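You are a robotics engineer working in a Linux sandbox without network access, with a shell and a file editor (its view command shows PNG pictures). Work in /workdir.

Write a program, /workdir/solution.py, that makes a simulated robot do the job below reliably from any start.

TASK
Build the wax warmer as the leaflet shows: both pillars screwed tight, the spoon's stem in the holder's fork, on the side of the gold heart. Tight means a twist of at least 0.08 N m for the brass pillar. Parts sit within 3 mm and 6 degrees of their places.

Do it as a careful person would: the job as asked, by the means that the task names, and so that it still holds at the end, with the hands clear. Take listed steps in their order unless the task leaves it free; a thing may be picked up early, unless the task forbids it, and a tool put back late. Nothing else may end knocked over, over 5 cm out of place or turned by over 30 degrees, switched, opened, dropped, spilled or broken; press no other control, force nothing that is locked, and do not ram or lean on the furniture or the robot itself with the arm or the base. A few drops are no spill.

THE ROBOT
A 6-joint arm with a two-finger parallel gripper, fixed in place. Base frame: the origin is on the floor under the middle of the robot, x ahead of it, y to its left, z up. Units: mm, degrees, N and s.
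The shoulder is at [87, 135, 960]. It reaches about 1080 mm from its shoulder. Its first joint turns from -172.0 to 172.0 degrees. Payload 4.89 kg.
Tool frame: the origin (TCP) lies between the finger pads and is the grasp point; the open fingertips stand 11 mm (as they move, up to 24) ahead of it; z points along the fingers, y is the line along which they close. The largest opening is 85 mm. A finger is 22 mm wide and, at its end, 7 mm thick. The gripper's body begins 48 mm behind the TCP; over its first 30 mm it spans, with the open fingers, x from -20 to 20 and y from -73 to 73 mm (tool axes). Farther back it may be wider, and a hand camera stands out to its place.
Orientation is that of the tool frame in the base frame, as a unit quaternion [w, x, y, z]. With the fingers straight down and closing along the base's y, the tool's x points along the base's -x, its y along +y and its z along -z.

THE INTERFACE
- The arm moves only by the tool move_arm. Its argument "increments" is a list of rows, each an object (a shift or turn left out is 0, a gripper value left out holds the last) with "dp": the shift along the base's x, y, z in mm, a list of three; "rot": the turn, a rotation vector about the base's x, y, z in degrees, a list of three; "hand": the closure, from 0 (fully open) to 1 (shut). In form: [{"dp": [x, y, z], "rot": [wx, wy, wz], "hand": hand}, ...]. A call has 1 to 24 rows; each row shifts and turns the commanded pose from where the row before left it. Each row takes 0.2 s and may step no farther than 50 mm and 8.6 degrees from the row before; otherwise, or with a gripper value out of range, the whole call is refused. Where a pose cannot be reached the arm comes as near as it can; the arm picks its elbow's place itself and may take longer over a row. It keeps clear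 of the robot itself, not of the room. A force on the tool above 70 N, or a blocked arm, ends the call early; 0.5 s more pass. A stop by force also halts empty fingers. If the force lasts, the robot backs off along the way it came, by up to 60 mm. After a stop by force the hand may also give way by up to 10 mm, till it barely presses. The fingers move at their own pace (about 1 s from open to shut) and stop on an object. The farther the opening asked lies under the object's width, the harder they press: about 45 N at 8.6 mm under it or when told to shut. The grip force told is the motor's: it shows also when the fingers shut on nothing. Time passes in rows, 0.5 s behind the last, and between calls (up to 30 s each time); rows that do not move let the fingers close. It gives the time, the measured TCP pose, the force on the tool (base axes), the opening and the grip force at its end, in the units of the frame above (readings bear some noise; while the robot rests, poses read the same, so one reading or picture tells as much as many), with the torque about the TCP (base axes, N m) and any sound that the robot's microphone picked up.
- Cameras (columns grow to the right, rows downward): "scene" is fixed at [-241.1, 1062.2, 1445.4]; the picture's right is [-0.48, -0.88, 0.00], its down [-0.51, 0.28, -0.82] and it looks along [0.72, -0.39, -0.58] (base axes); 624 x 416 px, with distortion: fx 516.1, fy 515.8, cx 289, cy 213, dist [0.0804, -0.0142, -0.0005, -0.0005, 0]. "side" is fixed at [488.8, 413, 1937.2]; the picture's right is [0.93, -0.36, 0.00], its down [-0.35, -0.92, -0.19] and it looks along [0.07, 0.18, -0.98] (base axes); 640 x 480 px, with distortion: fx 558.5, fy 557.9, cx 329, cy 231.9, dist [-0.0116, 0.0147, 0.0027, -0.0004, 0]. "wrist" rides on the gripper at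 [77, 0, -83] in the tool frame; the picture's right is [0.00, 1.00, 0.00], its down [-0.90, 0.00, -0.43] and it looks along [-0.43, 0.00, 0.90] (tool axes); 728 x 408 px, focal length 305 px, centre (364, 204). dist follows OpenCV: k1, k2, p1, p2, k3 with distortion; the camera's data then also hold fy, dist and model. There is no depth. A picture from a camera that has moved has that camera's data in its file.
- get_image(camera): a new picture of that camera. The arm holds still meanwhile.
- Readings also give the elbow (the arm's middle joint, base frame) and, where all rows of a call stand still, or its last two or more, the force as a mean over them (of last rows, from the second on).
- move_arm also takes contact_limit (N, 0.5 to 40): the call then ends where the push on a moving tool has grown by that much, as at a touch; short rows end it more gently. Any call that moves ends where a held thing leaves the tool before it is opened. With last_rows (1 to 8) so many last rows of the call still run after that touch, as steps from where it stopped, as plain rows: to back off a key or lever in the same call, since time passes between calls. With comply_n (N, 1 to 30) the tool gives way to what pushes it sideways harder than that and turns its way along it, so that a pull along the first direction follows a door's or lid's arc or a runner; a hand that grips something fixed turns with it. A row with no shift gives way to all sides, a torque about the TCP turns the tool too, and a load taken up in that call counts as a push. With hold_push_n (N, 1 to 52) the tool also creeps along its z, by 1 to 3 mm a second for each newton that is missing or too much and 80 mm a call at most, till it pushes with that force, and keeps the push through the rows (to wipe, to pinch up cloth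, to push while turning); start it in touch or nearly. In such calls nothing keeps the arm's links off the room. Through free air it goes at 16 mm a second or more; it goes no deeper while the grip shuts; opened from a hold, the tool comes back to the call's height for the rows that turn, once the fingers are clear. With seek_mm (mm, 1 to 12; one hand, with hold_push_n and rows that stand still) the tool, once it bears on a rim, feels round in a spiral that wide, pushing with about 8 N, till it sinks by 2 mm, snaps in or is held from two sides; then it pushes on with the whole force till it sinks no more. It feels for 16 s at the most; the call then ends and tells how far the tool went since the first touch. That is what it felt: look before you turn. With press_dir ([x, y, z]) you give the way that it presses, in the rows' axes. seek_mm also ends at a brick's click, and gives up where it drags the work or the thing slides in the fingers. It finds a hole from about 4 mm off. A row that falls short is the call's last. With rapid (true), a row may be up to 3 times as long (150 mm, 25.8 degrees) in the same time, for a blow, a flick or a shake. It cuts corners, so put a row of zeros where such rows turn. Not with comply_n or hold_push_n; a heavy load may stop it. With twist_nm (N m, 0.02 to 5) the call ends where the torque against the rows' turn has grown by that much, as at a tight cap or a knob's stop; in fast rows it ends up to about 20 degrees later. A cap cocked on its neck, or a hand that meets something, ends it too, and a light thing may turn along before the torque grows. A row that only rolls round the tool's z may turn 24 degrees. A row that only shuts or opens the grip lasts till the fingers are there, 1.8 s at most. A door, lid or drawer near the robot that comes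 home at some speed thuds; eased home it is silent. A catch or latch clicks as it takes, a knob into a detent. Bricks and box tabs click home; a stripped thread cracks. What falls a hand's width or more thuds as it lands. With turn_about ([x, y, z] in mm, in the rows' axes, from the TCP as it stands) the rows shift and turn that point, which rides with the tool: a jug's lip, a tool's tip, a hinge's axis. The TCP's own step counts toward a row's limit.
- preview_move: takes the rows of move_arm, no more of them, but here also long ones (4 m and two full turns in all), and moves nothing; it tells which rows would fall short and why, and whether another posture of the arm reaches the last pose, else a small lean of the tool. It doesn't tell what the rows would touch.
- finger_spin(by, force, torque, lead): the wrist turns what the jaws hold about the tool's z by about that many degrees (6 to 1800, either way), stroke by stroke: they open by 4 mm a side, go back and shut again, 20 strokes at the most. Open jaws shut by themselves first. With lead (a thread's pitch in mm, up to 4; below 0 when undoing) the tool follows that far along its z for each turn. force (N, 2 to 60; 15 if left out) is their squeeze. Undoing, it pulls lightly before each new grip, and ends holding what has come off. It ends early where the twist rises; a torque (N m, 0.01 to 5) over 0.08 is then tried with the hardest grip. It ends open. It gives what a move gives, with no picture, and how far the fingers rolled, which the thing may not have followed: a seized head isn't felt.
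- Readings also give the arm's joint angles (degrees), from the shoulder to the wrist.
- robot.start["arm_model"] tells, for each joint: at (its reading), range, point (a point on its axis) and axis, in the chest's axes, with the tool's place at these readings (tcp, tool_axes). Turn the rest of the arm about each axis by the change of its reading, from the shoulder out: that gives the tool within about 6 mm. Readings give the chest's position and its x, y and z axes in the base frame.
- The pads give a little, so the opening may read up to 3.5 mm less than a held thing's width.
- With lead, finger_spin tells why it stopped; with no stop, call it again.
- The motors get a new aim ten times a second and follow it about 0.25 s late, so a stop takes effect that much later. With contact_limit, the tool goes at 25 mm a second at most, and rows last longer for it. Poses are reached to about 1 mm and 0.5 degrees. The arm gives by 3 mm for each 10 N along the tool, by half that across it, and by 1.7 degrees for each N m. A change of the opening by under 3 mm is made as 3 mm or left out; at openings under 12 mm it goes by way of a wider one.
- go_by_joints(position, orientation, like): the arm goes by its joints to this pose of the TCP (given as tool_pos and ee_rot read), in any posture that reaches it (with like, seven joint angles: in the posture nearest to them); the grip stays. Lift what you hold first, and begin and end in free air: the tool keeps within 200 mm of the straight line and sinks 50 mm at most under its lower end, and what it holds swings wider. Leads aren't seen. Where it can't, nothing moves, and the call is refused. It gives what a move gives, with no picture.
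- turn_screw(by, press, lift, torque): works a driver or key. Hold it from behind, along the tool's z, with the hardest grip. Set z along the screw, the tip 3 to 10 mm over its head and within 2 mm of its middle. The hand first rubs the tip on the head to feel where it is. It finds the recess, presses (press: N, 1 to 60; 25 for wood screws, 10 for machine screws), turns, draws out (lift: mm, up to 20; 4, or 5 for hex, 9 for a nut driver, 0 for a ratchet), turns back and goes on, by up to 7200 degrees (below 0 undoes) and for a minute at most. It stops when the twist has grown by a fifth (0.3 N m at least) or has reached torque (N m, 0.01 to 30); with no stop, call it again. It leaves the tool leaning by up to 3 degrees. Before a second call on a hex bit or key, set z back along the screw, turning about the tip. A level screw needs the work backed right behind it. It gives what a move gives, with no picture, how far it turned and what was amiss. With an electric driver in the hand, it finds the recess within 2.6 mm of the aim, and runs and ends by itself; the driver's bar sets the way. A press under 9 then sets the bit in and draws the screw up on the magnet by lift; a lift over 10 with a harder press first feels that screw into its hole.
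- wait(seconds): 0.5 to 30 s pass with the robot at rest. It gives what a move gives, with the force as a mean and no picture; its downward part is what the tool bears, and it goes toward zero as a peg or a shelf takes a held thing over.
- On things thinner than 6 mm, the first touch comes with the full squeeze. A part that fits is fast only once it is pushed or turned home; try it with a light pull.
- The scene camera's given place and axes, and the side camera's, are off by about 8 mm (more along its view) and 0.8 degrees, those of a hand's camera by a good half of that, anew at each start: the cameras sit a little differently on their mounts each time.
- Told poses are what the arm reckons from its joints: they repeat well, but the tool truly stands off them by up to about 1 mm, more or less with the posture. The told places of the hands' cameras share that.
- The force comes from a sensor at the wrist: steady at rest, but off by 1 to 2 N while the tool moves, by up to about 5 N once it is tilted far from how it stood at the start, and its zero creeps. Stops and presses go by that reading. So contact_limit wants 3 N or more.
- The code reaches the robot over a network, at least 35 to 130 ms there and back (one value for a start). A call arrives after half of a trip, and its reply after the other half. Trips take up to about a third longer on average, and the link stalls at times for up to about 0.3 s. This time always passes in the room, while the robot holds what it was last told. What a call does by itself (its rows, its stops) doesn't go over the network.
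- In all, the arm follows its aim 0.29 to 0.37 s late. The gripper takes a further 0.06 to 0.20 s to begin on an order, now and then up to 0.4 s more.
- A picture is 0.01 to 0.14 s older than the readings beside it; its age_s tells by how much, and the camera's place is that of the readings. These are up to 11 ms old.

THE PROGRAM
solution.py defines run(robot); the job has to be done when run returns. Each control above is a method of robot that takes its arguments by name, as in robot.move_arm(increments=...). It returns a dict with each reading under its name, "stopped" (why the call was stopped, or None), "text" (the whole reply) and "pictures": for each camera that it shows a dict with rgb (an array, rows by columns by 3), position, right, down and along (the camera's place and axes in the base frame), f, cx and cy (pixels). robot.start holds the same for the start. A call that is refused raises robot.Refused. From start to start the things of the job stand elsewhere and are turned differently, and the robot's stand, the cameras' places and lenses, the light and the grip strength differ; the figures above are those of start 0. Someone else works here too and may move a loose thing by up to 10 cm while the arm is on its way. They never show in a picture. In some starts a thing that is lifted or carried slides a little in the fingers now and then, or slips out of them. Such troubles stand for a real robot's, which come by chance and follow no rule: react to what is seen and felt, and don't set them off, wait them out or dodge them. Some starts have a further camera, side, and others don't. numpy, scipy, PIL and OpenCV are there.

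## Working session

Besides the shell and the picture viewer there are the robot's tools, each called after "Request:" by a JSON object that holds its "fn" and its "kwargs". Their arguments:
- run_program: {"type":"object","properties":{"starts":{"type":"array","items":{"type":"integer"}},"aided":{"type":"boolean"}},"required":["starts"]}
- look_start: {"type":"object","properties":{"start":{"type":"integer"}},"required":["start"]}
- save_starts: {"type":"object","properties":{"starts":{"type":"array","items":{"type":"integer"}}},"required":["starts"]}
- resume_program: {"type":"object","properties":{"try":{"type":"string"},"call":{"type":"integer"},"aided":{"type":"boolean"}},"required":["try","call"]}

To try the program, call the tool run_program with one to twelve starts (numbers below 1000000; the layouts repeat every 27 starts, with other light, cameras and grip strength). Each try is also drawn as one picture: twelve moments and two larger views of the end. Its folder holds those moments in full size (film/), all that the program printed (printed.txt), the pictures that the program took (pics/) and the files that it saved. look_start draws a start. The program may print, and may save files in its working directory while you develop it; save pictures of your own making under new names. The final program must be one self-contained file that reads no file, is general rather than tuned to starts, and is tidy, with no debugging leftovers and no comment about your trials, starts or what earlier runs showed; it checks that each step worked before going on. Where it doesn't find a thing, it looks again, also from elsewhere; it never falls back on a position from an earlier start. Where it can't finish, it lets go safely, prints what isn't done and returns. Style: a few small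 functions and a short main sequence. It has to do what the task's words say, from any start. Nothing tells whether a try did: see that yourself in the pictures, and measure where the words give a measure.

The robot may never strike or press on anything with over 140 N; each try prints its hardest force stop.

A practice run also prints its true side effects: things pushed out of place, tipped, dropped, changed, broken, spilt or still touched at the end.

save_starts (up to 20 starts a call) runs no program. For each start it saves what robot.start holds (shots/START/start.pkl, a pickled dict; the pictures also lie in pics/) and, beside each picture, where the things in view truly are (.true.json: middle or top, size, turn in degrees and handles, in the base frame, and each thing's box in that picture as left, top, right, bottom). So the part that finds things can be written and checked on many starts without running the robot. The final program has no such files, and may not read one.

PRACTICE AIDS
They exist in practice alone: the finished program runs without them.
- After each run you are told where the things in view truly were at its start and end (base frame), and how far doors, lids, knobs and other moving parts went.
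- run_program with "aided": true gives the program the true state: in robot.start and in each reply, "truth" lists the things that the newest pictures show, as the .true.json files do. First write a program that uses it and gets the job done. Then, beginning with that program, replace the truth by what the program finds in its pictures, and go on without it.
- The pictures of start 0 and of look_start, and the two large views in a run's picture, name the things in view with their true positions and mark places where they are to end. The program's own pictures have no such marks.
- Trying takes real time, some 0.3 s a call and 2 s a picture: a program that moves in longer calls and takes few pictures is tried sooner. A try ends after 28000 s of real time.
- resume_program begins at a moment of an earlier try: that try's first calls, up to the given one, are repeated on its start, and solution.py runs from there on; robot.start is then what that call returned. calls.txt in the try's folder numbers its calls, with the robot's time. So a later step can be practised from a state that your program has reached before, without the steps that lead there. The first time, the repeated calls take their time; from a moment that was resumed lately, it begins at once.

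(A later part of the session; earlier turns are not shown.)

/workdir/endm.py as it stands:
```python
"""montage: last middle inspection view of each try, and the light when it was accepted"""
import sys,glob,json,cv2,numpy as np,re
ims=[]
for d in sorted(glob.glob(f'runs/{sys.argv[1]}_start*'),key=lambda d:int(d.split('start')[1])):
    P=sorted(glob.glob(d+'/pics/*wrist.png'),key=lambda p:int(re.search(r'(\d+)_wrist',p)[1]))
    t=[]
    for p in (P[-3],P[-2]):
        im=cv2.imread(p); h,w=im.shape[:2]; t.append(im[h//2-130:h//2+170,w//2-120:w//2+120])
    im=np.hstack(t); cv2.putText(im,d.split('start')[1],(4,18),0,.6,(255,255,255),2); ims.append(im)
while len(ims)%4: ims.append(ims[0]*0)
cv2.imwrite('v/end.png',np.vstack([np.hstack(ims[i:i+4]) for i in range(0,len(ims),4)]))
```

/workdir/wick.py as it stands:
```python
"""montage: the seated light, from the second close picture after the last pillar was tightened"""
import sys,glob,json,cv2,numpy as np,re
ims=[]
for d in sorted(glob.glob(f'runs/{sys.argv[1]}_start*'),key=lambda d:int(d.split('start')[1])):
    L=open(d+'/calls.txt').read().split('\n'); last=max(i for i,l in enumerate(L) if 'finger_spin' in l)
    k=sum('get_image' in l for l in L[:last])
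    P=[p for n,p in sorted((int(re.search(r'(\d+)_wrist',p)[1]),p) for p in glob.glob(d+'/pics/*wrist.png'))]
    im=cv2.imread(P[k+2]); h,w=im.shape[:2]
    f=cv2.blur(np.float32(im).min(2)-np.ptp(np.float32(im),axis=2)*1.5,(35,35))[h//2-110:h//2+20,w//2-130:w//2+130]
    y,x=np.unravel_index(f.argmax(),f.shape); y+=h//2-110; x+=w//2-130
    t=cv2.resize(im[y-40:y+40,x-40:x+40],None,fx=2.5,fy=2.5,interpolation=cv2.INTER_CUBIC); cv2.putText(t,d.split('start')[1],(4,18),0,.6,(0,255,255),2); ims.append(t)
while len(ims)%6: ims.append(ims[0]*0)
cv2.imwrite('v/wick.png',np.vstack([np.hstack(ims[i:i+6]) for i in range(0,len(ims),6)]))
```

View /workdir/v/wick.png

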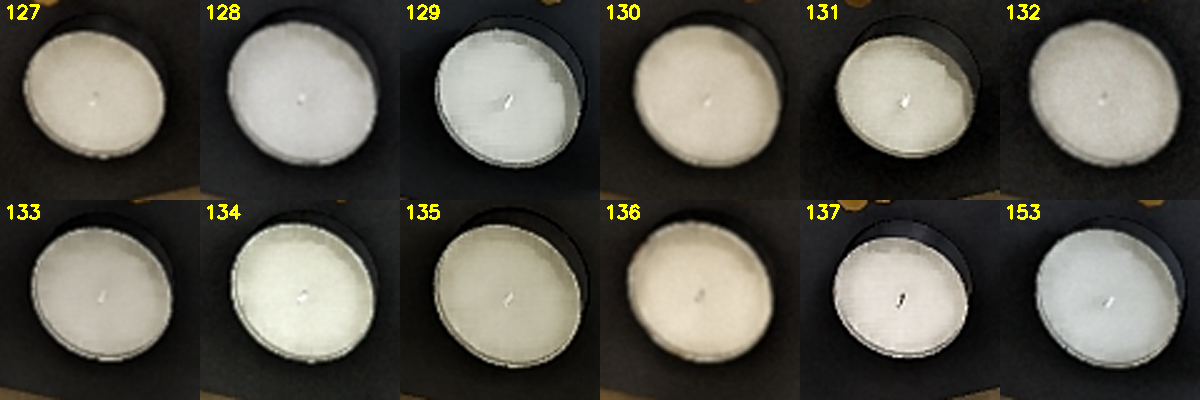

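Request:
{"fn": "run_program", "kwargs": {"starts": [138,139,140,141,142,143,144,145,146,147,148,149], "aided": false}}

```text
start 138: the program ran to its end; ended at 712 s after 423 calls; force stops 0; side effects: none; picture: runs/038_start138/film.png
truly, at the start (base frame, mm): tea light middle [425.0, 722.0, 767.0], turned -135.0 degrees; brass spoon holder middle [656.0, 479.0, 773.0], turned -45.0 degrees; copper melting spoon middle [791.0, 369.0, 757.0], turned 117.0 degrees; brass pillar middle [350.0, 663.0, 769.0], turned -30.0 degrees; brass pillar middle [407.0, 669.0, 769.0], turned 77.0 degrees; iron warmer base middle [527.0, 583.0, 772.0], turned -45.0 degrees; wax warmer board middle [527.0, 583.0, 762.0], turned -45.0 degrees
truly, at the end (base frame, mm): tea light middle [527.0, 584.0, 778.0], turned 95.0 degrees; brass spoon holder middle [525.0, 582.0, 836.0], turned -45.0 degrees; copper melting spoon middle [496.0, 553.0, 833.0], turned -45.0 degrees; brass pillar middle [492.0, 619.0, 808.0], turned -152.0 degrees; brass pillar middle [562.0, 548.0, 808.0], turned -37.0 degrees; iron warmer base middle [527.0, 584.0, 772.0], turned -45.0 degrees; wax warmer board middle [527.0, 583.0, 762.0], turned -45.0 degrees; glitter jar middle [793.0, 588.0, 806.0], turned -45.0 degrees; ink dauber middle [771.0, 673.0, 809.0], turned -45.0 degrees; desk middle drawer middle [475.0, 528.0, 641.0], slid to 0.0 (shut 0.0, open 330.0); memo block middle [699.0, 800.0, 780.0], turned -45.0 degrees; memo block middle [645.0, 854.0, 785.0], turned -45.0 degrees; note tray middle [672.0, 827.0, 777.0], turned -45.0 degrees; paint bottle middle [833.0, 736.0, 828.0], turned -45.0 degrees; paint bottle middle [878.0, 566.0, 828.0], turned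 -45.0 degrees; tool carousel turntable middle [856.0, 651.0, 800.0], turned to -0.0 degrees (shut 0.0, open 360.0)
truly, parts that move: tool carousel turntable turns from 0 (shut) to 360 (open) degrees: -0 at the start, -0 to -0 on the way, -0 at the end; desk middle drawer slides from 0 (shut) to 330 (open) mm: 0 at the start, 0 to 0 on the way, 0 at the end; desk top left drawer slides from 0 (shut) to 330 (open) mm: 0 at the start, 0 to 0 on the way, 0 at the end; desk top right drawer slides from 0 (shut) to 330 (open) mm: 0 at the start, 0 to 0 on the way, 0 at the end
The wax warmer is built.

start 139: the program ran to its end; ended at 832 s after 468 calls; force stops 0; side effects: none; picture: runs/038_start139/film.png
truly, at the start (base frame, mm): tea light middle [346.0, 694.0, 767.0], turned 131.0 degrees; brass spoon holder middle [691.0, 444.0, 773.0], turned -45.0 degrees; copper melting spoon middle [759.0, 366.0, 773.0], turned -45.0 degrees; brass pillar middle [570.0, 687.0, 766.0], turned 17.0 degrees; brass pillar middle [325.0, 608.0, 760.0], turned -136.0 degrees
truly, at the end (base frame, mm): tea light middle [562.0, 548.0, 778.0], turned 47.0 degrees; brass spoon holder middle [561.0, 547.0, 836.0], turned -45.0 degrees; copper melting spoon middle [532.0, 517.0, 833.0], turned -45.0 degrees; brass pillar middle [597.0, 513.0, 808.0], turned 145.0 degrees; brass pillar middle [527.0, 584.0, 808.0], turned 83.0 degrees; iron warmer base middle [562.0, 548.0, 772.0], turned -45.0 degrees; wax warmer board middle [562.0, 548.0, 762.0], turned -45.0 degrees; glitter jar middle [829.0, 553.0, 806.0], turned -45.0 degrees; ink dauber middle [806.0, 638.0, 809.0], turned -45.0 degrees; desk middle drawer middle [511.0, 493.0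, 641.0], slid to 0.0 (shut 0.0, open 330.0); memo block middle [735.0, 764.0, 780.0], turned -45.0 degrees; memo block middle [680.0, 819.0, 785.0], turned -45.0 degrees; note tray middle [707.0, 792.0, 777.0], turned -45.0 degrees; paint bottle middle [868.0, 700.0, 828.0], turned -45.0 degrees; paint bottle middle [914.0, 530.0, 828.0], turned -45.0 degrees; tool carousel turntable middle [891.0, 615.0, 800.0], turned to -0.0 degrees (shut 0.0, open 360.0)
truly, parts that move: desk middle drawer slides from 0 (shut) to 330 (open) mm: 0 at the start, 0 to 0 on the way, 0 at the end; tool carousel turntable turns from 0 (shut) to 360 (open) degrees: -0 at the start, -0 to -0 on the way, -0 at the end; desk top left drawer slides from 0 (shut) to 330 (open) mm: 0 at the start, 0 to 0 on the way, 0 at the end; desk bottom left drawer slides from 0 (shut) to 330 (open) mm: 0 at the start, 0 to 0 on the way, 0 at the end
The pillar: there is no room for the hand.
The wax warmer is built.

start 140: the program ran to its end; ended at 762 s after 424 calls; force stops 0; side effects: none; picture: runs/038_start140/film.png
truly, at the start (base frame, mm): tea light middle [604.0, 652.0, 764.0], turned 16.0 degrees; brass spoon holder middle [742.0, 429.0, 773.0], turned 74.0 degrees; copper melting spoon middle [801.0, 278.0, 762.0], turned 107.0 degrees; brass pillar middle [563.0, 352.0, 760.0], turned 61.0 degrees; brass pillar middle [485.0, 593.0, 769.0], turned 179.0 degrees
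truly, at the end (base frame, mm): tea light middle [598.0, 512.0, 778.0], turned 138.0 degrees; brass spoon holder middle [596.0, 511.0, 836.0], turned -45.0 degrees; copper melting spoon middle [566.0, 481.0, 833.0], turned -45.0 degrees; brass pillar middle [562.0, 548.0, 808.0], turned -115.0 degrees; brass pillar middle [633.0, 477.0, 808.0], turned 157.0 degrees; iron warmer base middle [598.0, 513.0, 772.0], turned -45.0 degrees; wax warmer board middle [598.0, 513.0, 762.0], turned -45.0 degrees; glitter jar middle [864.0, 518.0, 806.0], turned -45.0 degrees; ink dauber middle [841.0, 603.0, 809.0], turned -45.0 degrees; memo block middle [770.0, 729.0, 780.0], turned -45.0 degrees; memo block middle [716.0, 783.0, 785.0], turned -45.0 degrees; note tray middle [742.0, 757.0, 777.0], turned -45.0 degrees; paint bottle middle [904.0, 665.0, 828.0], turned -45.0 degrees; paint bottle middle [949.0, 495.0, 828.0], turned -45.0 degrees; tool carousel turntable middle [926.0, 580.0, 800.0], turned to -0.0 degrees (shut 0.0, open 360.0)
truly, parts that move: tool carousel turntable turns from 0 (shut) to 360 (open) degrees: -0 at the start, -0 to -0 on the way, -0 at the end; desk top right drawer slides from 0 (shut) to 330 (open) mm: 0 at the start, 0 to 0 on the way, 0 at the end
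The wax warmer is built.

start 141: the program ran to its end; ended at 989 s after 617 calls; force stops 0; side effects: none; picture: runs/038_start141/film.png
truly, at the start (base frame, mm): tea light middle [679.0, 470.0, 767.0], turned 84.0 degrees; brass spoon holder middle [762.0, 514.0, 773.0], turned -45.0 degrees; copper melting spoon middle [855.0, 418.0, 762.0], turned 117.0 degrees; brass pillar middle [517.0, 755.0, 769.0], turned 29.0 degrees; brass pillar middle [551.0, 600.0, 769.0], turned 36.0 degrees
truly, at the end (base frame, mm): tea light middle [634.0, 619.0, 778.0], turned 32.0 degrees; brass spoon holder middle [632.0, 617.0, 836.0], turned -45.0 degrees; copper melting spoon middle [602.0, 588.0, 833.0], turned -45.0 degrees; brass pillar middle [598.0, 654.0, 808.0], turned -153.0 degrees; brass pillar middle [669.0, 583.0, 808.0], turned 160.0 degrees; iron warmer base middle [633.0, 619.0, 772.0], turned -45.0 degrees; wax warmer board middle [633.0, 619.0, 762.0], turned -45.0 degrees; glitter jar middle [899.0, 624.0, 806.0], turned -45.0 degrees; ink dauber middle [877.0, 709.0, 809.0], turned -45.0 degrees; desk middle drawer middle [581.0, 564.0, 641.0], slid to 0.0 (shut 0.0, open 330.0); memo block middle [805.0, 835.0, 780.0], turned -45.0 degrees; memo block middle [751.0, 890.0, 785.0], turned -45.0 degrees; note tray middle [778.0, 863.0, 777.0], turned -45.0 degrees; paint bottle middle [939.0, 771.0, 828.0], turned -45.0 degrees; paint bottle middle [984.0, 601.0, 828.0], turned -45.0 degrees; tool carousel turntable middle [962.0, 686.0, 800.0], turned to -0.0 degrees (shut 0.0, open 360.0)
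truly, parts that move: desk middle drawer slides from 0 (shut) to 330 (open) mm: 0 at the start, 0 to 0 on the way, 0 at the end; tool carousel turntable turns from 0 (shut) to 360 (open) degrees: -0 at the start, -0 to -0 on the way, -0 at the end; desk top left drawer slides from 0 (shut) to 330 (open) mm: 0 at the start, 0 to 0 on the way, 0 at the end; desk top right drawer slides from 0 (shut) to 330 (open) mm: 0 at the start, 0 to 0 on the way, 0 at the end
The tea light: it has moved.
The pillar: it slipped or caught as it was lifted.
The holder: stopped in row 10: the held thing left the tool; the commanded pose is now the measured one.
The wax warmer is built.

start 142: the program ran to its end; ended at 806 s after 496 calls; force stops 0; side effects: none; picture: runs/038_start142/film.png
truly, at the start (base frame, mm): tea light middle [480.0, 733.0, 767.0], turned -170.0 degrees; brass spoon holder middle [833.0, 444.0, 773.0], turned -45.0 degrees; copper melting spoon middle [893.0, 331.0, 764.0], turned 107.0 degrees; brass pillar middle [576.0, 744.0, 769.0], turned -57.0 degrees; brass pillar middle [496.0, 633.0, 768.0], turned -179.0 degrees
truly, at the end (base frame, mm): tea light middle [703.0, 548.0, 778.0], turned 87.0 degrees; brass spoon holder middle [702.0, 546.0, 836.0], turned -45.0 degrees; copper melting spoon middle [672.0, 516.0, 833.0], turned -45.0 degrees; brass pillar middle [668.0, 583.0, 808.0], turned 154.0 degrees; brass pillar middle [739.0, 513.0, 808.0], turned 158.0 degrees; iron warmer base middle [703.0, 548.0, 772.0], turned -45.0 degrees; wax warmer board middle [704.0, 548.0, 762.0], turned -45.0 degrees; glitter jar middle [970.0, 553.0, 806.0], turned -45.0 degrees; ink dauber middle [947.0, 638.0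, 809.0], turned -45.0 degrees; memo block middle [876.0, 764.0, 780.0], turned -45.0 degrees; memo block middle [822.0, 819.0, 785.0], turned -45.0 degrees; note tray middle [849.0, 792.0, 777.0], turned -45.0 degrees; paint bottle middle [1010.0, 700.0, 828.0], turned -45.0 degrees; paint bottle middle [1055.0, 530.0, 828.0], turned -45.0 degrees; tool carousel turntable middle [1032.0, 615.0, 800.0], turned to -0.0 degrees (shut 0.0, open 360.0)
truly, parts that move: tool carousel turntable turns from 0 (shut) to 360 (open) degrees: -0 at the start, -0 to -0 on the way, -0 at the end; desk bottom left drawer slides from 0 (shut) to 330 (open) mm: 0 at the start, 0 to 0 on the way, 0 at the end
The wax warmer is built.

start 143: the program ran to its end; ended at 722 s after 422 calls; force stops 0; side effects: none; picture: runs/038_start143/film.png
truly, at the start (base frame, mm): tea light middle [425.0, 808.0, 767.0], turned 172.0 degrees; brass spoon holder middle [762.0, 514.0, 773.0], turned -45.0 degrees; copper melting spoon middle [840.0, 387.0, 762.0], turned 70.0 degrees; brass pillar middle [531.0, 666.0, 769.0], turned 75.0 degrees; brass pillar middle [529.0, 776.0, 769.0], turned 69.0 degrees
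truly, at the end (base frame, mm): tea light middle [633.0, 620.0, 778.0], turned 88.0 degrees; brass spoon holder middle [631.0, 617.0, 836.0], turned -45.0 degrees; copper melting spoon middle [601.0, 587.0, 833.0], turned -45.0 degrees; brass pillar middle [668.0, 583.0, 808.0], turned 168.0 degrees; brass pillar middle [597.0, 654.0, 808.0], turned -163.0 degrees; iron warmer base middle [633.0, 619.0, 772.0], turned -45.0 degrees; wax warmer board middle [633.0, 619.0, 762.0], turned -45.0 degrees; glitter jar middle [899.0, 624.0, 806.0], turned -45.0 degrees; ink dauber middle [877.0, 709.0, 809.0], turned -45.0 degrees; memo block middle [805.0, 835.0, 780.0], turned -45.0 degrees; memo block middle [751.0, 890.0, 785.0], turned -45.0 degrees; note tray middle [778.0, 863.0, 777.0], turned -45.0 degrees; paint bottle middle [939.0, 771.0, 828.0], turned -45.0 degrees; paint bottle middle [984.0, 601.0, 828.0], turned -45.0 degrees; tool carousel turntable middle [962.0, 686.0, 800.0], turned to -0.0 degrees (shut 0.0, open 360.0)
truly, parts that move: tool carousel turntable turns from 0 (shut) to 360 (open) degrees: -0 at the start, -0 to -0 on the way, -0 at the end; desk top left drawer slides from 0 (shut) to 330 (open) mm: 0 at the start, 0 to 0 on the way, 0 at the end; desk bottom left drawer slides from 0 (shut) to 330 (open) mm: 0 at the start, 0 to 0 on the way, 0 at the end
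The wax warmer is built.

start 144: the program ran to its end; ended at 834 s after 484 calls; force stops 0; side effects: none; picture: runs/038_start144/film.png
truly, at the start (base frame, mm): tea light middle [355.0, 773.0, 765.0], turned 92.0 degrees; brass spoon holder middle [632.0, 384.0, 768.0], turned 24.0 degrees; copper melting spoon middle [801.0, 338.0, 757.0], turned 133.0 degrees; brass pillar middle [478.0, 510.0, 768.0], turned -151.0 degrees; brass pillar middle [419.0, 585.0, 769.0], turned -14.0 degrees; iron warmer base middle [562.0, 548.0, 772.0], turned -45.0 degrees
truly, at the end (base frame, mm): tea light middle [563.0, 548.0, 778.0], turned -64.0 degrees; brass spoon holder middle [561.0, 546.0, 836.0], turned -45.0 degrees; copper melting spoon middle [532.0, 516.0, 833.0], turned -45.0 degrees; brass pillar middle [527.0, 583.0, 808.0], turned -148.0 degrees; brass pillar middle [598.0, 513.0, 808.0], turned -165.0 degrees; iron warmer base middle [563.0, 548.0, 772.0], turned -45.0 degrees; wax warmer board middle [562.0, 548.0, 762.0], turned -45.0 degrees; glitter jar middle [829.0, 553.0, 806.0], turned -45.0 degrees; ink dauber middle [806.0, 638.0, 809.0], turned -45.0 degrees; memo block middle [735.0, 764.0, 780.0], turned -45.0 degrees; memo block middle [680.0, 819.0, 785.0], turned -45.0 degrees; note tray middle [707.0, 792.0, 777.0], turned -45.0 degrees; paint bottle middle [868.0, 700.0, 828.0], turned -45.0 degrees; paint bottle middle [914.0, 530.0, 828.0], turned -45.0 degrees; tool carousel turntable middle [891.0, 615.0, 800.0], turned to -0.0 degrees (shut 0.0, open 360.0)
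truly, parts that move: tool carousel turntable turns from 0 (shut) to 360 (open) degrees: -0 at the start, -0 to -0 on the way, -0 at the end
The pillar: it has moved.
The wax warmer is built.

start 145: the program ran to its end; ended at 704 s after 421 calls; force stops 0; side effects: none; picture: runs/038_start145/film.png
truly, at the start (base frame, mm): tea light middle [355.0, 822.0, 767.0], turned -137.0 degrees; brass spoon holder middle [691.0, 585.0, 773.0], turned -45.0 degrees; copper melting spoon middle [752.0, 456.0, 761.0], turned -81.0 degrees; brass pillar middle [370.0, 677.0, 760.0], turned 62.0 degrees; brass pillar middle [401.0, 953.0, 767.0], turned 88.0 degrees
truly, at the end (base frame, mm): tea light middle [561.0, 690.0, 778.0], turned 124.0 degrees; brass spoon holder middle [560.0, 688.0, 836.0], turned -45.0 degrees; copper melting spoon middle [532.0, 658.0, 833.0], turned -45.0 degrees; brass pillar middle [597.0, 654.0, 808.0], turned 164.0 degrees; brass pillar middle [526.0, 725.0, 808.0], turned 125.0 degrees; iron warmer base middle [562.0, 690.0, 772.0], turned -45.0 degrees; wax warmer board middle [562.0, 690.0, 762.0], turned -45.0 degrees; glitter jar middle [828.0, 695.0, 806.0], turned -45.0 degrees; ink dauber middle [806.0, 780.0, 809.0], turned -45.0 degrees; memo block middle [734.0, 906.0, 780.0], turned -45.0 degrees; memo block middle [680.0, 961.0, 785.0], turned -45.0 degrees; note tray middle [707.0, 934.0, 777.0], turned -45.0 degrees; paint bottle middle [868.0, 842.0, 828.0], turned -45.0 degrees; paint bottle middle [913.0, 672.0, 828.0], turned -45.0 degrees; tool carousel turntable middle [891.0, 757.0, 800.0], turned to -0.0 degrees (shut 0.0, open 360.0)
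truly, parts that move: tool carousel turntable turns from 0 (shut) to 360 (open) degrees: -0 at the start, -0 to -0 on the way, -0 at the end; desk top left drawer slides from 0 (shut) to 330 (open) mm: 0 at the start, 0 to 0 on the way, 0 at the end; desk bottom left drawer slides from 0 (shut) to 330 (open) mm: 0 at the start, 0 to 0 on the way, 0 at the end; desk top right drawer slides from 0 (shut) to 330 (open) mm: 0 at the start, 0 to 0 on the way, 0 at the end
The wax warmer is built.

start 146: the program ran to its end; ended at 711 s after 414 calls; force stops 0; side effects: none; picture: runs/038_start146/film.png
truly, at the start (base frame, mm): tea light middle [483.0, 569.0, 767.0], turned 15.0 degrees; brass spoon holder middle [649.0, 475.0, 771.0], turned 101.0 degrees; copper melting spoon middle [752.0, 404.0, 767.0], turned -54.0 degrees; brass pillar middle [422.0, 734.0, 769.0], turned 47.0 degrees; brass pillar middle [310.0, 641.0, 760.0], turned -128.0 degrees
truly, at the end (base frame, mm): tea light middle [562.0, 619.0, 778.0], turned -74.0 degrees; brass spoon holder middle [560.0, 617.0, 836.0], turned -45.0 degrees; copper melting spoon middle [531.0, 587.0, 833.0], turned -45.0 degrees; brass pillar middle [597.0, 584.0, 808.0], turned -53.0 degrees; brass pillar middle [527.0, 654.0, 808.0], turned -62.0 degrees; iron warmer base middle [562.0, 619.0, 772.0], turned -45.0 degrees; wax warmer board middle [562.0, 619.0, 762.0], turned -45.0 degrees; glitter jar middle [828.0, 624.0, 806.0], turned -45.0 degrees; ink dauber middle [806.0, 709.0, 809.0], turned -45.0 degrees; memo block middle [734.0, 835.0, 780.0], turned -45.0 degrees; memo block middle [680.0, 890.0, 785.0], turned -45.0 degrees; note tray middle [707.0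, 863.0, 777.0], turned -45.0 degrees; paint bottle middle [868.0, 771.0, 828.0], turned -45.0 degrees; paint bottle middle [913.0, 601.0, 828.0], turned -45.0 degrees; tool carousel turntable middle [891.0, 686.0, 800.0], turned to -0.0 degrees (shut 0.0, open 360.0)
truly, parts that move: tool carousel turntable turns from 0 (shut) to 360 (open) degrees: -0 at the start, -0 to -0 on the way, -0 at the end; desk top right drawer slides from 0 (shut) to 330 (open) mm: 0 at the start, 0 to 0 on the way, 0 at the end
The wax warmer is built.

start 147: the program ran to its end; ended at 691 s after 420 calls; force stops 0; side effects: none; picture: runs/038_start147/film.png
truly, at the start (base frame, mm): tea light middle [281.0, 797.0, 767.0], turned 149.0 degrees; brass spoon holder middle [545.0, 435.0, 771.0], turned -163.0 degrees; copper melting spoon middle [674.0, 355.0, 762.0], turned 93.0 degrees; brass pillar middle [529.0, 727.0, 760.0], turned 27.0 degrees; brass pillar middle [341.0, 778.0, 769.0], turned 12.0 degrees
truly, at the end (base frame, mm): tea light middle [456.0, 583.0, 778.0], turned 62.0 degrees; brass spoon holder middle [454.0, 582.0, 836.0], turned -45.0 degrees; copper melting spoon middle [425.0, 552.0, 833.0], turned -45.0 degrees; brass pillar middle [491.0, 548.0, 808.0], turned 176.0 degrees; brass pillar middle [421.0, 619.0, 808.0], turned 176.0 degrees; iron warmer base middle [456.0, 583.0, 772.0], turned -45.0 degrees; wax warmer board middle [456.0, 583.0, 762.0], turned -45.0 degrees; glitter jar middle [723.0, 588.0, 806.0], turned -45.0 degrees; ink dauber middle [700.0, 673.0, 809.0], turned -45.0 degrees; memo block middle [629.0, 800.0, 780.0], turned -45.0 degrees; memo block middle [574.0, 854.0, 785.0],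 turned -45.0 degrees; note tray middle [601.0, 827.0, 777.0], turned -45.0 degrees; paint bottle middle [762.0, 736.0, 828.0], turned -45.0 degrees; paint bottle middle [808.0, 566.0, 828.0], turned -45.0 degrees; tool carousel turntable middle [785.0, 651.0, 800.0], turned to -0.0 degrees (shut 0.0, open 360.0)
truly, parts that move: tool carousel turntable turns from 0 (shut) to 360 (open) degrees: -0 at the start, -0 to -0 on the way, -0 at the end
The wax warmer is built.

start 148: the program ran to its end; ended at 958 s after 594 calls; force stops 0; side effects: none; picture: runs/038_start148/film.png
truly, at the start (base frame, mm): tea light middle [559.0, 569.0, 767.0], turned -129.0 degrees; brass spoon holder middle [710.0, 521.0, 773.0], turned -91.0 degrees; copper melting spoon middle [853.0, 448.0, 760.0], turned 176.0 degrees; brass pillar middle [423.0, 859.0, 769.0], turned 130.0 degrees; brass pillar middle [476.0, 584.0, 760.0], turned 67.0 degrees
truly, at the end (base frame, mm): tea light middle [597.0, 655.0, 778.0], turned 143.0 degrees; brass spoon holder middle [596.0, 653.0, 836.0], turned -45.0 degrees; copper melting spoon middle [566.0, 623.0, 833.0], turned -45.0 degrees; brass pillar middle [562.0, 690.0, 808.0], turned -159.0 degrees; brass pillar middle [633.0, 619.0, 808.0], turned -53.0 degrees; iron warmer base middle [598.0, 654.0, 772.0], turned -45.0 degrees; wax warmer board middle [598.0, 654.0, 762.0], turned -45.0 degrees; glitter jar middle [864.0, 659.0, 806.0], turned -45.0 degrees; ink dauber middle [841.0, 744.0, 809.0], turned -45.0 degrees; memo block middle [770.0, 870.0, 780.0], turned -45.0 degrees; memo block middle [716.0, 925.0, 785.0], turned -45.0 degrees; note tray middle [742.0, 898.0, 777.0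], turned -45.0 degrees; paint bottle middle [904.0, 806.0, 828.0], turned -45.0 degrees; paint bottle middle [949.0, 636.0, 828.0], turned -45.0 degrees; tool carousel turntable middle [926.0, 721.0, 800.0], turned to -0.0 degrees (shut 0.0, open 360.0)
truly, parts that move: tool carousel turntable turns from 0 (shut) to 360 (open) degrees: -0 at the start, -0 to -0 on the way, -0 at the end
The holder: stopped in row 5: the held thing left the tool; the commanded pose is now the measured one.
The spoon: it slipped or caught as it was lifted.
The wax warmer is built.

start 149: the program ran to its end; ended at 777 s after 454 calls; force stops 0; side effects: none; picture: runs/038_start149/film.png
truly, at the start (base frame, mm): tea light middle [488.0, 767.0, 767.0], turned 140.0 degrees; brass spoon holder middle [691.0, 585.0, 773.0], turned -45.0 degrees; copper melting spoon middle [764.0, 454.0, 761.0], turned -88.0 degrees; brass pillar middle [378.0, 788.0, 769.0], turned -115.0 degrees; brass pillar middle [518.0, 810.0, 769.0], turned -15.0 degrees
truly, at the end (base frame, mm): tea light middle [562.0, 689.0, 778.0], turned 30.0 degrees; brass spoon holder middle [561.0, 687.0, 836.0], turned -45.0 degrees; copper melting spoon middle [531.0, 658.0, 833.0], turned -45.0 degrees; brass pillar middle [527.0, 725.0, 808.0], turned -143.0 degrees; brass pillar middle [597.0, 654.0, 808.0], turned 158.0 degrees; iron warmer base middle [562.0, 689.0, 772.0], turned -45.0 degrees; wax warmer board middle [562.0, 689.0, 762.0], turned -45.0 degrees; glitter jar middle [829.0, 694.0, 806.0], turned -45.0 degrees; ink dauber middle [806.0, 779.0, 809.0], turned -45.0 degrees; memo block middle [735.0, 906.0, 780.0], turned -45.0 degrees; memo block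 middle [680.0, 960.0, 785.0], turned -45.0 degrees; note tray middle [707.0, 933.0, 777.0], turned -45.0 degrees; paint bottle middle [868.0, 842.0, 828.0], turned -45.0 degrees; paint bottle middle [914.0, 672.0, 828.0], turned -45.0 degrees; tool carousel turntable middle [891.0, 757.0, 800.0], turned to -0.0 degrees (shut 0.0, open 360.0)
truly, parts that move: tool carousel turntable turns from 0 (shut) to 360 (open) degrees: -0 at the start, -0 to -0 on the way, -0 at the end; desk top left drawer slides from 0 (shut) to 330 (open) mm: 0 at the start, 0 to 0 on the way, 0 at the end; desk top right drawer slides from 0 (shut) to 330 (open) mm: 0 at the start, 0 to 0 on the way, 0 at the end
The wax warmer is built.
```

```bash
cd /workdir; cmp solution.py final_037.py && echo same; python3 endm.py 038; python3 wick.py 038
```

```text
same
```

View /workdir/v/end.png

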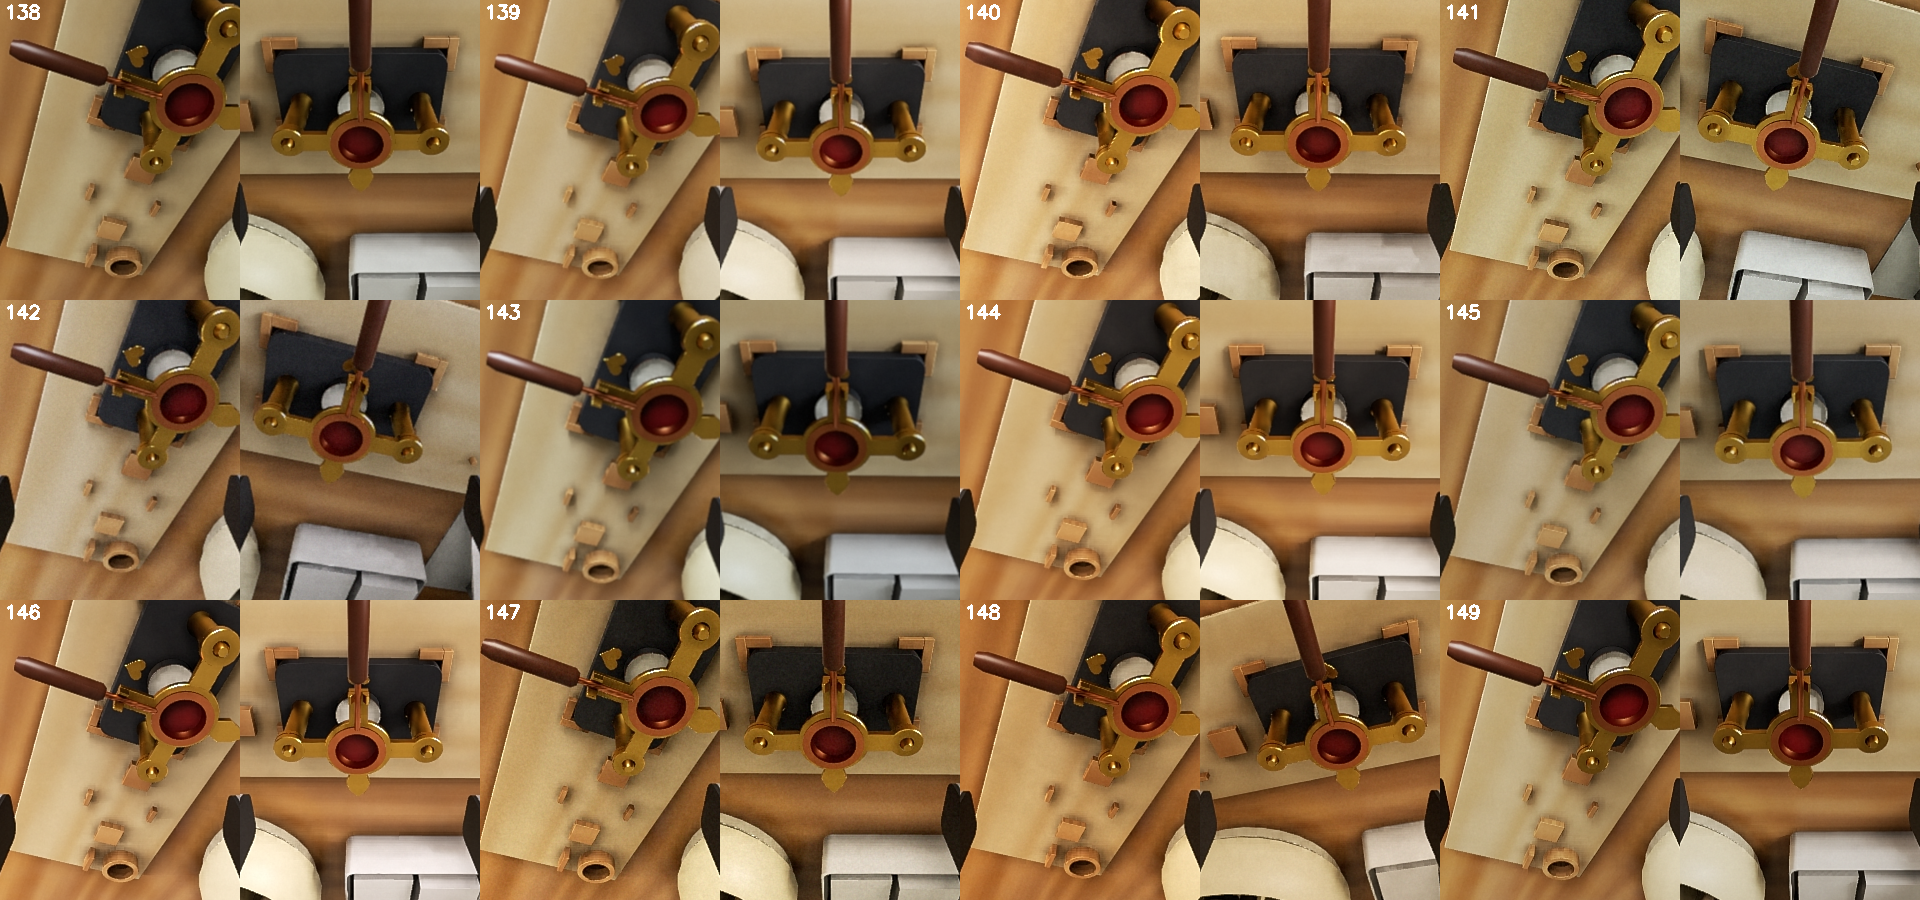

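View /workdir/v/wick.png

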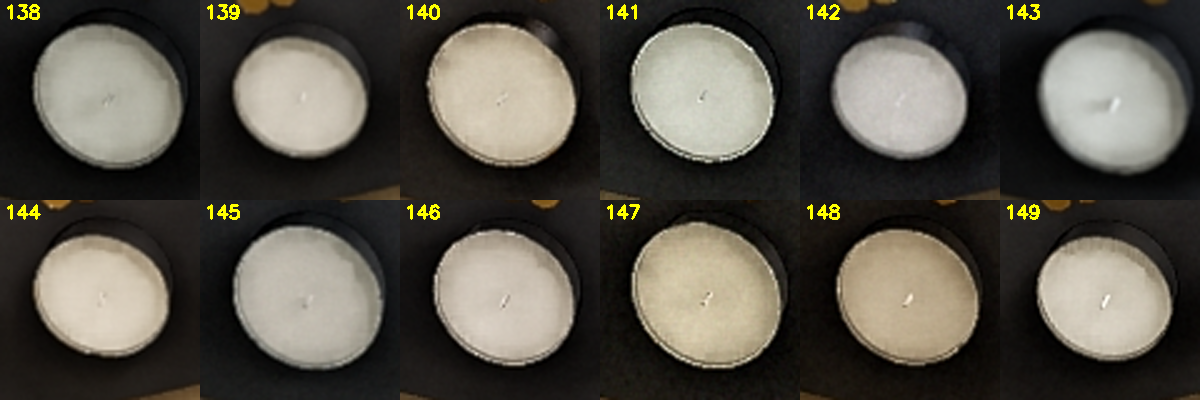

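Request:
{"fn": "run_program", "kwargs": {"starts": [150,151,152,180], "aided": false}}

```text
start 150: the program ran to its end; ended at 741 s after 422 calls; force stops 0; side effects: none; picture: runs/039_start150/film.png
truly, at the start (base frame, mm): tea light middle [289.0, 829.0, 767.0], turned -45.0 degrees; brass spoon holder middle [656.0, 550.0, 773.0], turned -45.0 degrees; copper melting spoon middle [784.0, 456.0, 760.0], turned -83.0 degrees; brass pillar middle [515.0, 525.0, 766.0], turned 176.0 degrees; brass pillar middle [370.0, 879.0, 769.0], turned 88.0 degrees; iron warmer base middle [527.0, 654.0, 772.0], turned -45.0 degrees; wax warmer board middle [527.0, 654.0, 762.0], turned -45.0 degrees
truly, at the end (base frame, mm): tea light middle [527.0, 654.0, 778.0], turned -161.0 degrees; brass spoon holder middle [525.0, 652.0, 836.0], turned -45.0 degrees; copper melting spoon middle [496.0, 623.0, 833.0], turned -44.0 degrees; brass pillar middle [562.0, 619.0, 808.0], turned -19.0 degrees; brass pillar middle [491.0, 690.0, 808.0], turned 177.0 degrees; iron warmer base middle [527.0, 654.0, 772.0], turned -45.0 degrees; wax warmer board middle [527.0, 654.0, 762.0], turned -45.0 degrees; glitter jar middle [793.0, 659.0, 806.0], turned -45.0 degrees; ink dauber middle [771.0, 744.0, 809.0], turned -45.0 degrees; memo block middle [699.0, 870.0, 780.0], turned -45.0 degrees; memo block middle [645.0, 925.0, 785.0], turned -45.0 degrees; note tray middle [672.0, 898.0, 777.0], turned -45.0 degrees; paint bottle middle [833.0, 806.0, 828.0], turned -45.0 degrees; paint bottle middle [878.0, 636.0, 828.0], turned -45.0 degrees; tool carousel turntable middle [856.0, 721.0, 800.0], turned to -0.0 degrees (shut 0.0, open 360.0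)
truly, parts that move: tool carousel turntable turns from 0 (shut) to 360 (open) degrees: -0 at the start, -0 to -0 on the way, -0 at the end; desk top left drawer slides from 0 (shut) to 330 (open) mm: 0 at the start, 0 to 0 on the way, 0 at the end; desk bottom left drawer slides from 0 (shut) to 330 (open) mm: 0 at the start, 0 to 0 on the way, 0 at the end
The wax warmer is built.

start 151: the program ran to its end; ended at 729 s after 446 calls; force stops 0; side effects: none; picture: runs/039_start151/film.png
truly, at the start (base frame, mm): tea light middle [611.0, 789.0, 764.0], turned 50.0 degrees; brass spoon holder middle [667.0, 524.0, 771.0], turned 98.0 degrees; copper melting spoon middle [791.0, 446.0, 757.0], turned -70.0 degrees; brass pillar middle [375.0, 829.0, 769.0], turned -6.0 degrees; brass pillar middle [428.0, 631.0, 760.0], turned -142.0 degrees
truly, at the end (base frame, mm): tea light middle [562.0, 689.0, 778.0], turned 24.0 degrees; brass spoon holder middle [561.0, 688.0, 836.0], turned -45.0 degrees; copper melting spoon middle [532.0, 658.0, 833.0], turned -45.0 degrees; brass pillar middle [527.0, 725.0, 808.0], turned -179.0 degrees; brass pillar middle [598.0, 654.0, 808.0], turned 126.0 degrees; iron warmer base middle [562.0, 690.0, 772.0], turned -45.0 degrees; wax warmer board middle [562.0, 689.0, 762.0], turned -45.0 degrees; glitter jar middle [829.0, 694.0, 806.0], turned -45.0 degrees; ink dauber middle [806.0, 779.0, 809.0], turned -45.0 degrees; memo block middle [735.0, 906.0, 780.0], turned -45.0 degrees; memo block middle [680.0, 960.0, 785.0], turned -45.0 degrees; note tray middle [707.0, 933.0, 777.0], turned -45.0 degrees; paint bottle middle [868.0, 842.0, 828.0], turned -45.0 degrees; paint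 bottle middle [914.0, 672.0, 828.0], turned -45.0 degrees; tool carousel turntable middle [891.0, 757.0, 800.0], turned to -0.0 degrees (shut 0.0, open 360.0)
truly, parts that move: desk middle drawer slides from 0 (shut) to 330 (open) mm: 0 at the start, 0 to 0 on the way, 0 at the end; tool carousel turntable turns from 0 (shut) to 360 (open) degrees: -0 at the start, -0 to -0 on the way, -0 at the end
The wax warmer is built.

start 152: the program ran to its end; ended at 740 s after 420 calls; force stops 0; side effects: none; picture: runs/039_start152/film.png
truly, at the start (base frame, mm): tea light middle [461.0, 528.0, 767.0], turned 2.0 degrees; brass spoon holder middle [681.0, 473.0, 773.0], turned 128.0 degrees; copper melting spoon middle [802.0, 343.0, 757.0], turned 29.0 degrees; brass pillar middle [327.0, 686.0, 769.0], turned 166.0 degrees; brass pillar middle [419.0, 660.0, 769.0], turned 164.0 degrees
truly, at the end (base frame, mm): tea light middle [527.0, 584.0, 778.0], turned -86.0 degrees; brass spoon holder middle [525.0, 582.0, 836.0], turned -45.0 degrees; copper melting spoon middle [496.0, 553.0, 833.0], turned -45.0 degrees; brass pillar middle [491.0, 619.0, 808.0], turned 105.0 degrees; brass pillar middle [562.0, 548.0, 808.0], turned 163.0 degrees; iron warmer base middle [527.0, 584.0, 772.0], turned -45.0 degrees; wax warmer board middle [527.0, 583.0, 762.0], turned -45.0 degrees; glitter jar middle [793.0, 588.0, 806.0], turned -45.0 degrees; ink dauber middle [771.0, 673.0, 809.0], turned -45.0 degrees; memo block middle [699.0, 800.0, 780.0], turned -45.0 degrees; memo block middle [645.0, 854.0, 785.0], turned -45.0 degrees; note tray middle [672.0, 827.0, 777.0], turned -45.0 degrees; paint bottle middle [833.0,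 736.0, 828.0], turned -45.0 degrees; paint bottle middle [878.0, 566.0, 828.0], turned -45.0 degrees; tool carousel turntable middle [856.0, 651.0, 800.0], turned to -0.0 degrees (shut 0.0, open 360.0)
truly, parts that move: tool carousel turntable turns from 0 (shut) to 360 (open) degrees: -0 at the start, -0 to -0 on the way, -0 at the end; desk top right drawer slides from 0 (shut) to 330 (open) mm: 0 at the start, 0 to 0 on the way, 0 at the end
The wax warmer is built.

start 180: the program ran to its end; ended at 780 s after 485 calls; force stops 0; side effects: none; picture: runs/039_start180/film.png
truly, at the start (base frame, mm): tea light middle [607.0, 518.0, 767.0], turned -110.0 degrees; brass spoon holder middle [721.0, 464.0, 771.0], turned 43.0 degrees; copper melting spoon middle [897.0, 439.0, 759.0], turned 124.0 degrees; brass pillar middle [492.0, 718.0, 769.0], turned 29.0 degrees; brass pillar middle [501.0, 659.0, 769.0], turned -50.0 degrees
truly, at the end (base frame, mm): tea light middle [633.0, 619.0, 778.0], turned 166.0 degrees; brass spoon holder middle [631.0, 617.0, 836.0], turned -45.0 degrees; copper melting spoon middle [602.0, 588.0, 833.0], turned -45.0 degrees; brass pillar middle [597.0, 654.0, 808.0], turned -169.0 degrees; brass pillar middle [668.0, 583.0, 808.0], turned 122.0 degrees; iron warmer base middle [633.0, 619.0, 772.0], turned -45.0 degrees; wax warmer board middle [633.0, 619.0, 762.0], turned -45.0 degrees; glitter jar middle [899.0, 624.0, 806.0], turned -45.0 degrees; ink dauber middle [877.0, 709.0, 809.0], turned -45.0 degrees; memo block middle [805.0, 835.0, 780.0], turned -45.0 degrees; memo block middle [751.0, 890.0, 785.0], turned -45.0 degrees; note tray middle [778.0, 863.0, 777.0], turned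 -45.0 degrees; paint bottle middle [939.0, 771.0, 828.0], turned -45.0 degrees; paint bottle middle [984.0, 601.0, 828.0], turned -45.0 degrees; tool carousel turntable middle [962.0, 686.0, 800.0], turned to -0.0 degrees (shut 0.0, open 360.0)
truly, parts that move: tool carousel turntable turns from 0 (shut) to 360 (open) degrees: -0 at the start, -0 to -0 on the way, -0 at the end
The wax warmer is built.
```

```bash
cd /workdir; cmp solution.py final_037.py && echo same; python3 endm.py 039; python3 wick.py 039; python3 - <<'E'
import cv2,numpy as np
a=cv2.imread('v/end.png'); b=cv2.imread('v/wick.png'); b=np.pad(b,((0,0),(0,a.shape[1]-b.shape[1]),(0,0))); cv2.imwrite('v/both.png',np.vstack([a,b]))
E
grep -nE "open\(|pickle|truth|#dev|import " solution.py; grep -H -v "is built" runs/03[789]_start*/printed.txt | cut -c1-130
```

```text
same
7:from collections import namedtuple
8:from contextlib import suppress
9:from dataclasses import dataclass, field, replace
10:from itertools import chain, islice, product
12:import cv2
13:import numpy as np
14:from scipy.ndimage import gaussian_filter, gaussian_filter1d, map_coordinates, maximum_filter1d
15:from scipy.spatial import ConvexHull
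16:from scipy.spatial.transform import Rotation
runs/037_start130/printed.txt:The tea light: it has moved.
runs/037_start136/printed.txt:The holder: it slipped or caught as it was lifted.
runs/037_start137/printed.txt:The pillar: it slipped or caught as it was lifted.
runs/037_start137/printed.txt:The holder: it slipped or caught as it was lifted.
runs/037_start153/printed.txt:The pillar: it slipped or caught as it was lifted.
runs/037_start153/printed.txt:The pillar: stopped in row 8: the held thing left the tool; the commanded pose is now the measured o
runs/037_start153/printed.txt:The pillar: stopped in row 6: the held thing left the tool; the commanded pose is now the measured o
runs/037_start153/printed.txt:The holder: stopped in row 24: the held thing left the tool; the commanded pose is now the measured 
runs/038_start139/printed.txt:The pillar: there is no room for the hand.
runs/038_start141/printed.txt:The tea light: it has moved.
runs/038_start141/printed.txt:The pillar: it slipped or caught as it was lifted.
runs/038_start141/printed.txt:The holder: stopped in row 10: the held thing left the tool; the commanded pose is now the measured 
runs/038_start144/printed.txt:The pillar: it has moved.
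runs/038_start148/printed.txt:The holder: stopped in row 5: the held thing left the tool; the commanded pose is now the measured o
runs/038_start148/printed.txt:The spoon: it slipped or caught as it was lifted.
```

View /workdir/v/both.png

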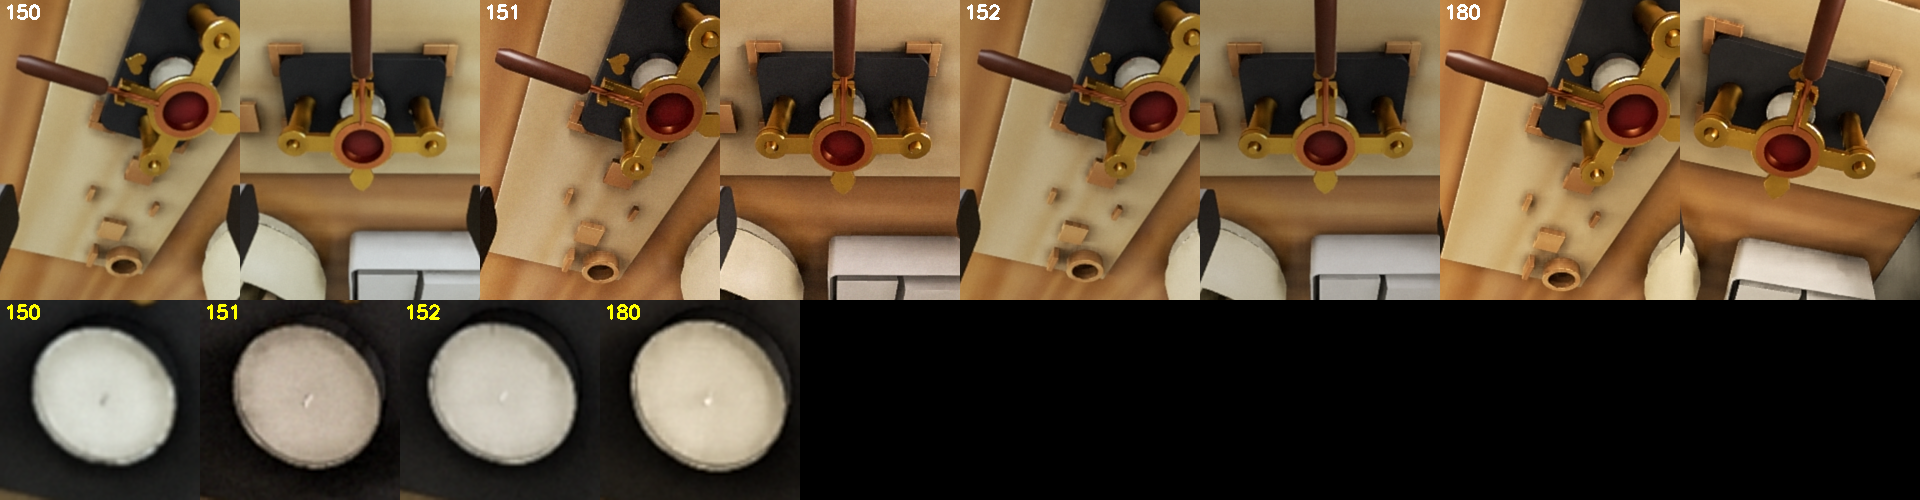

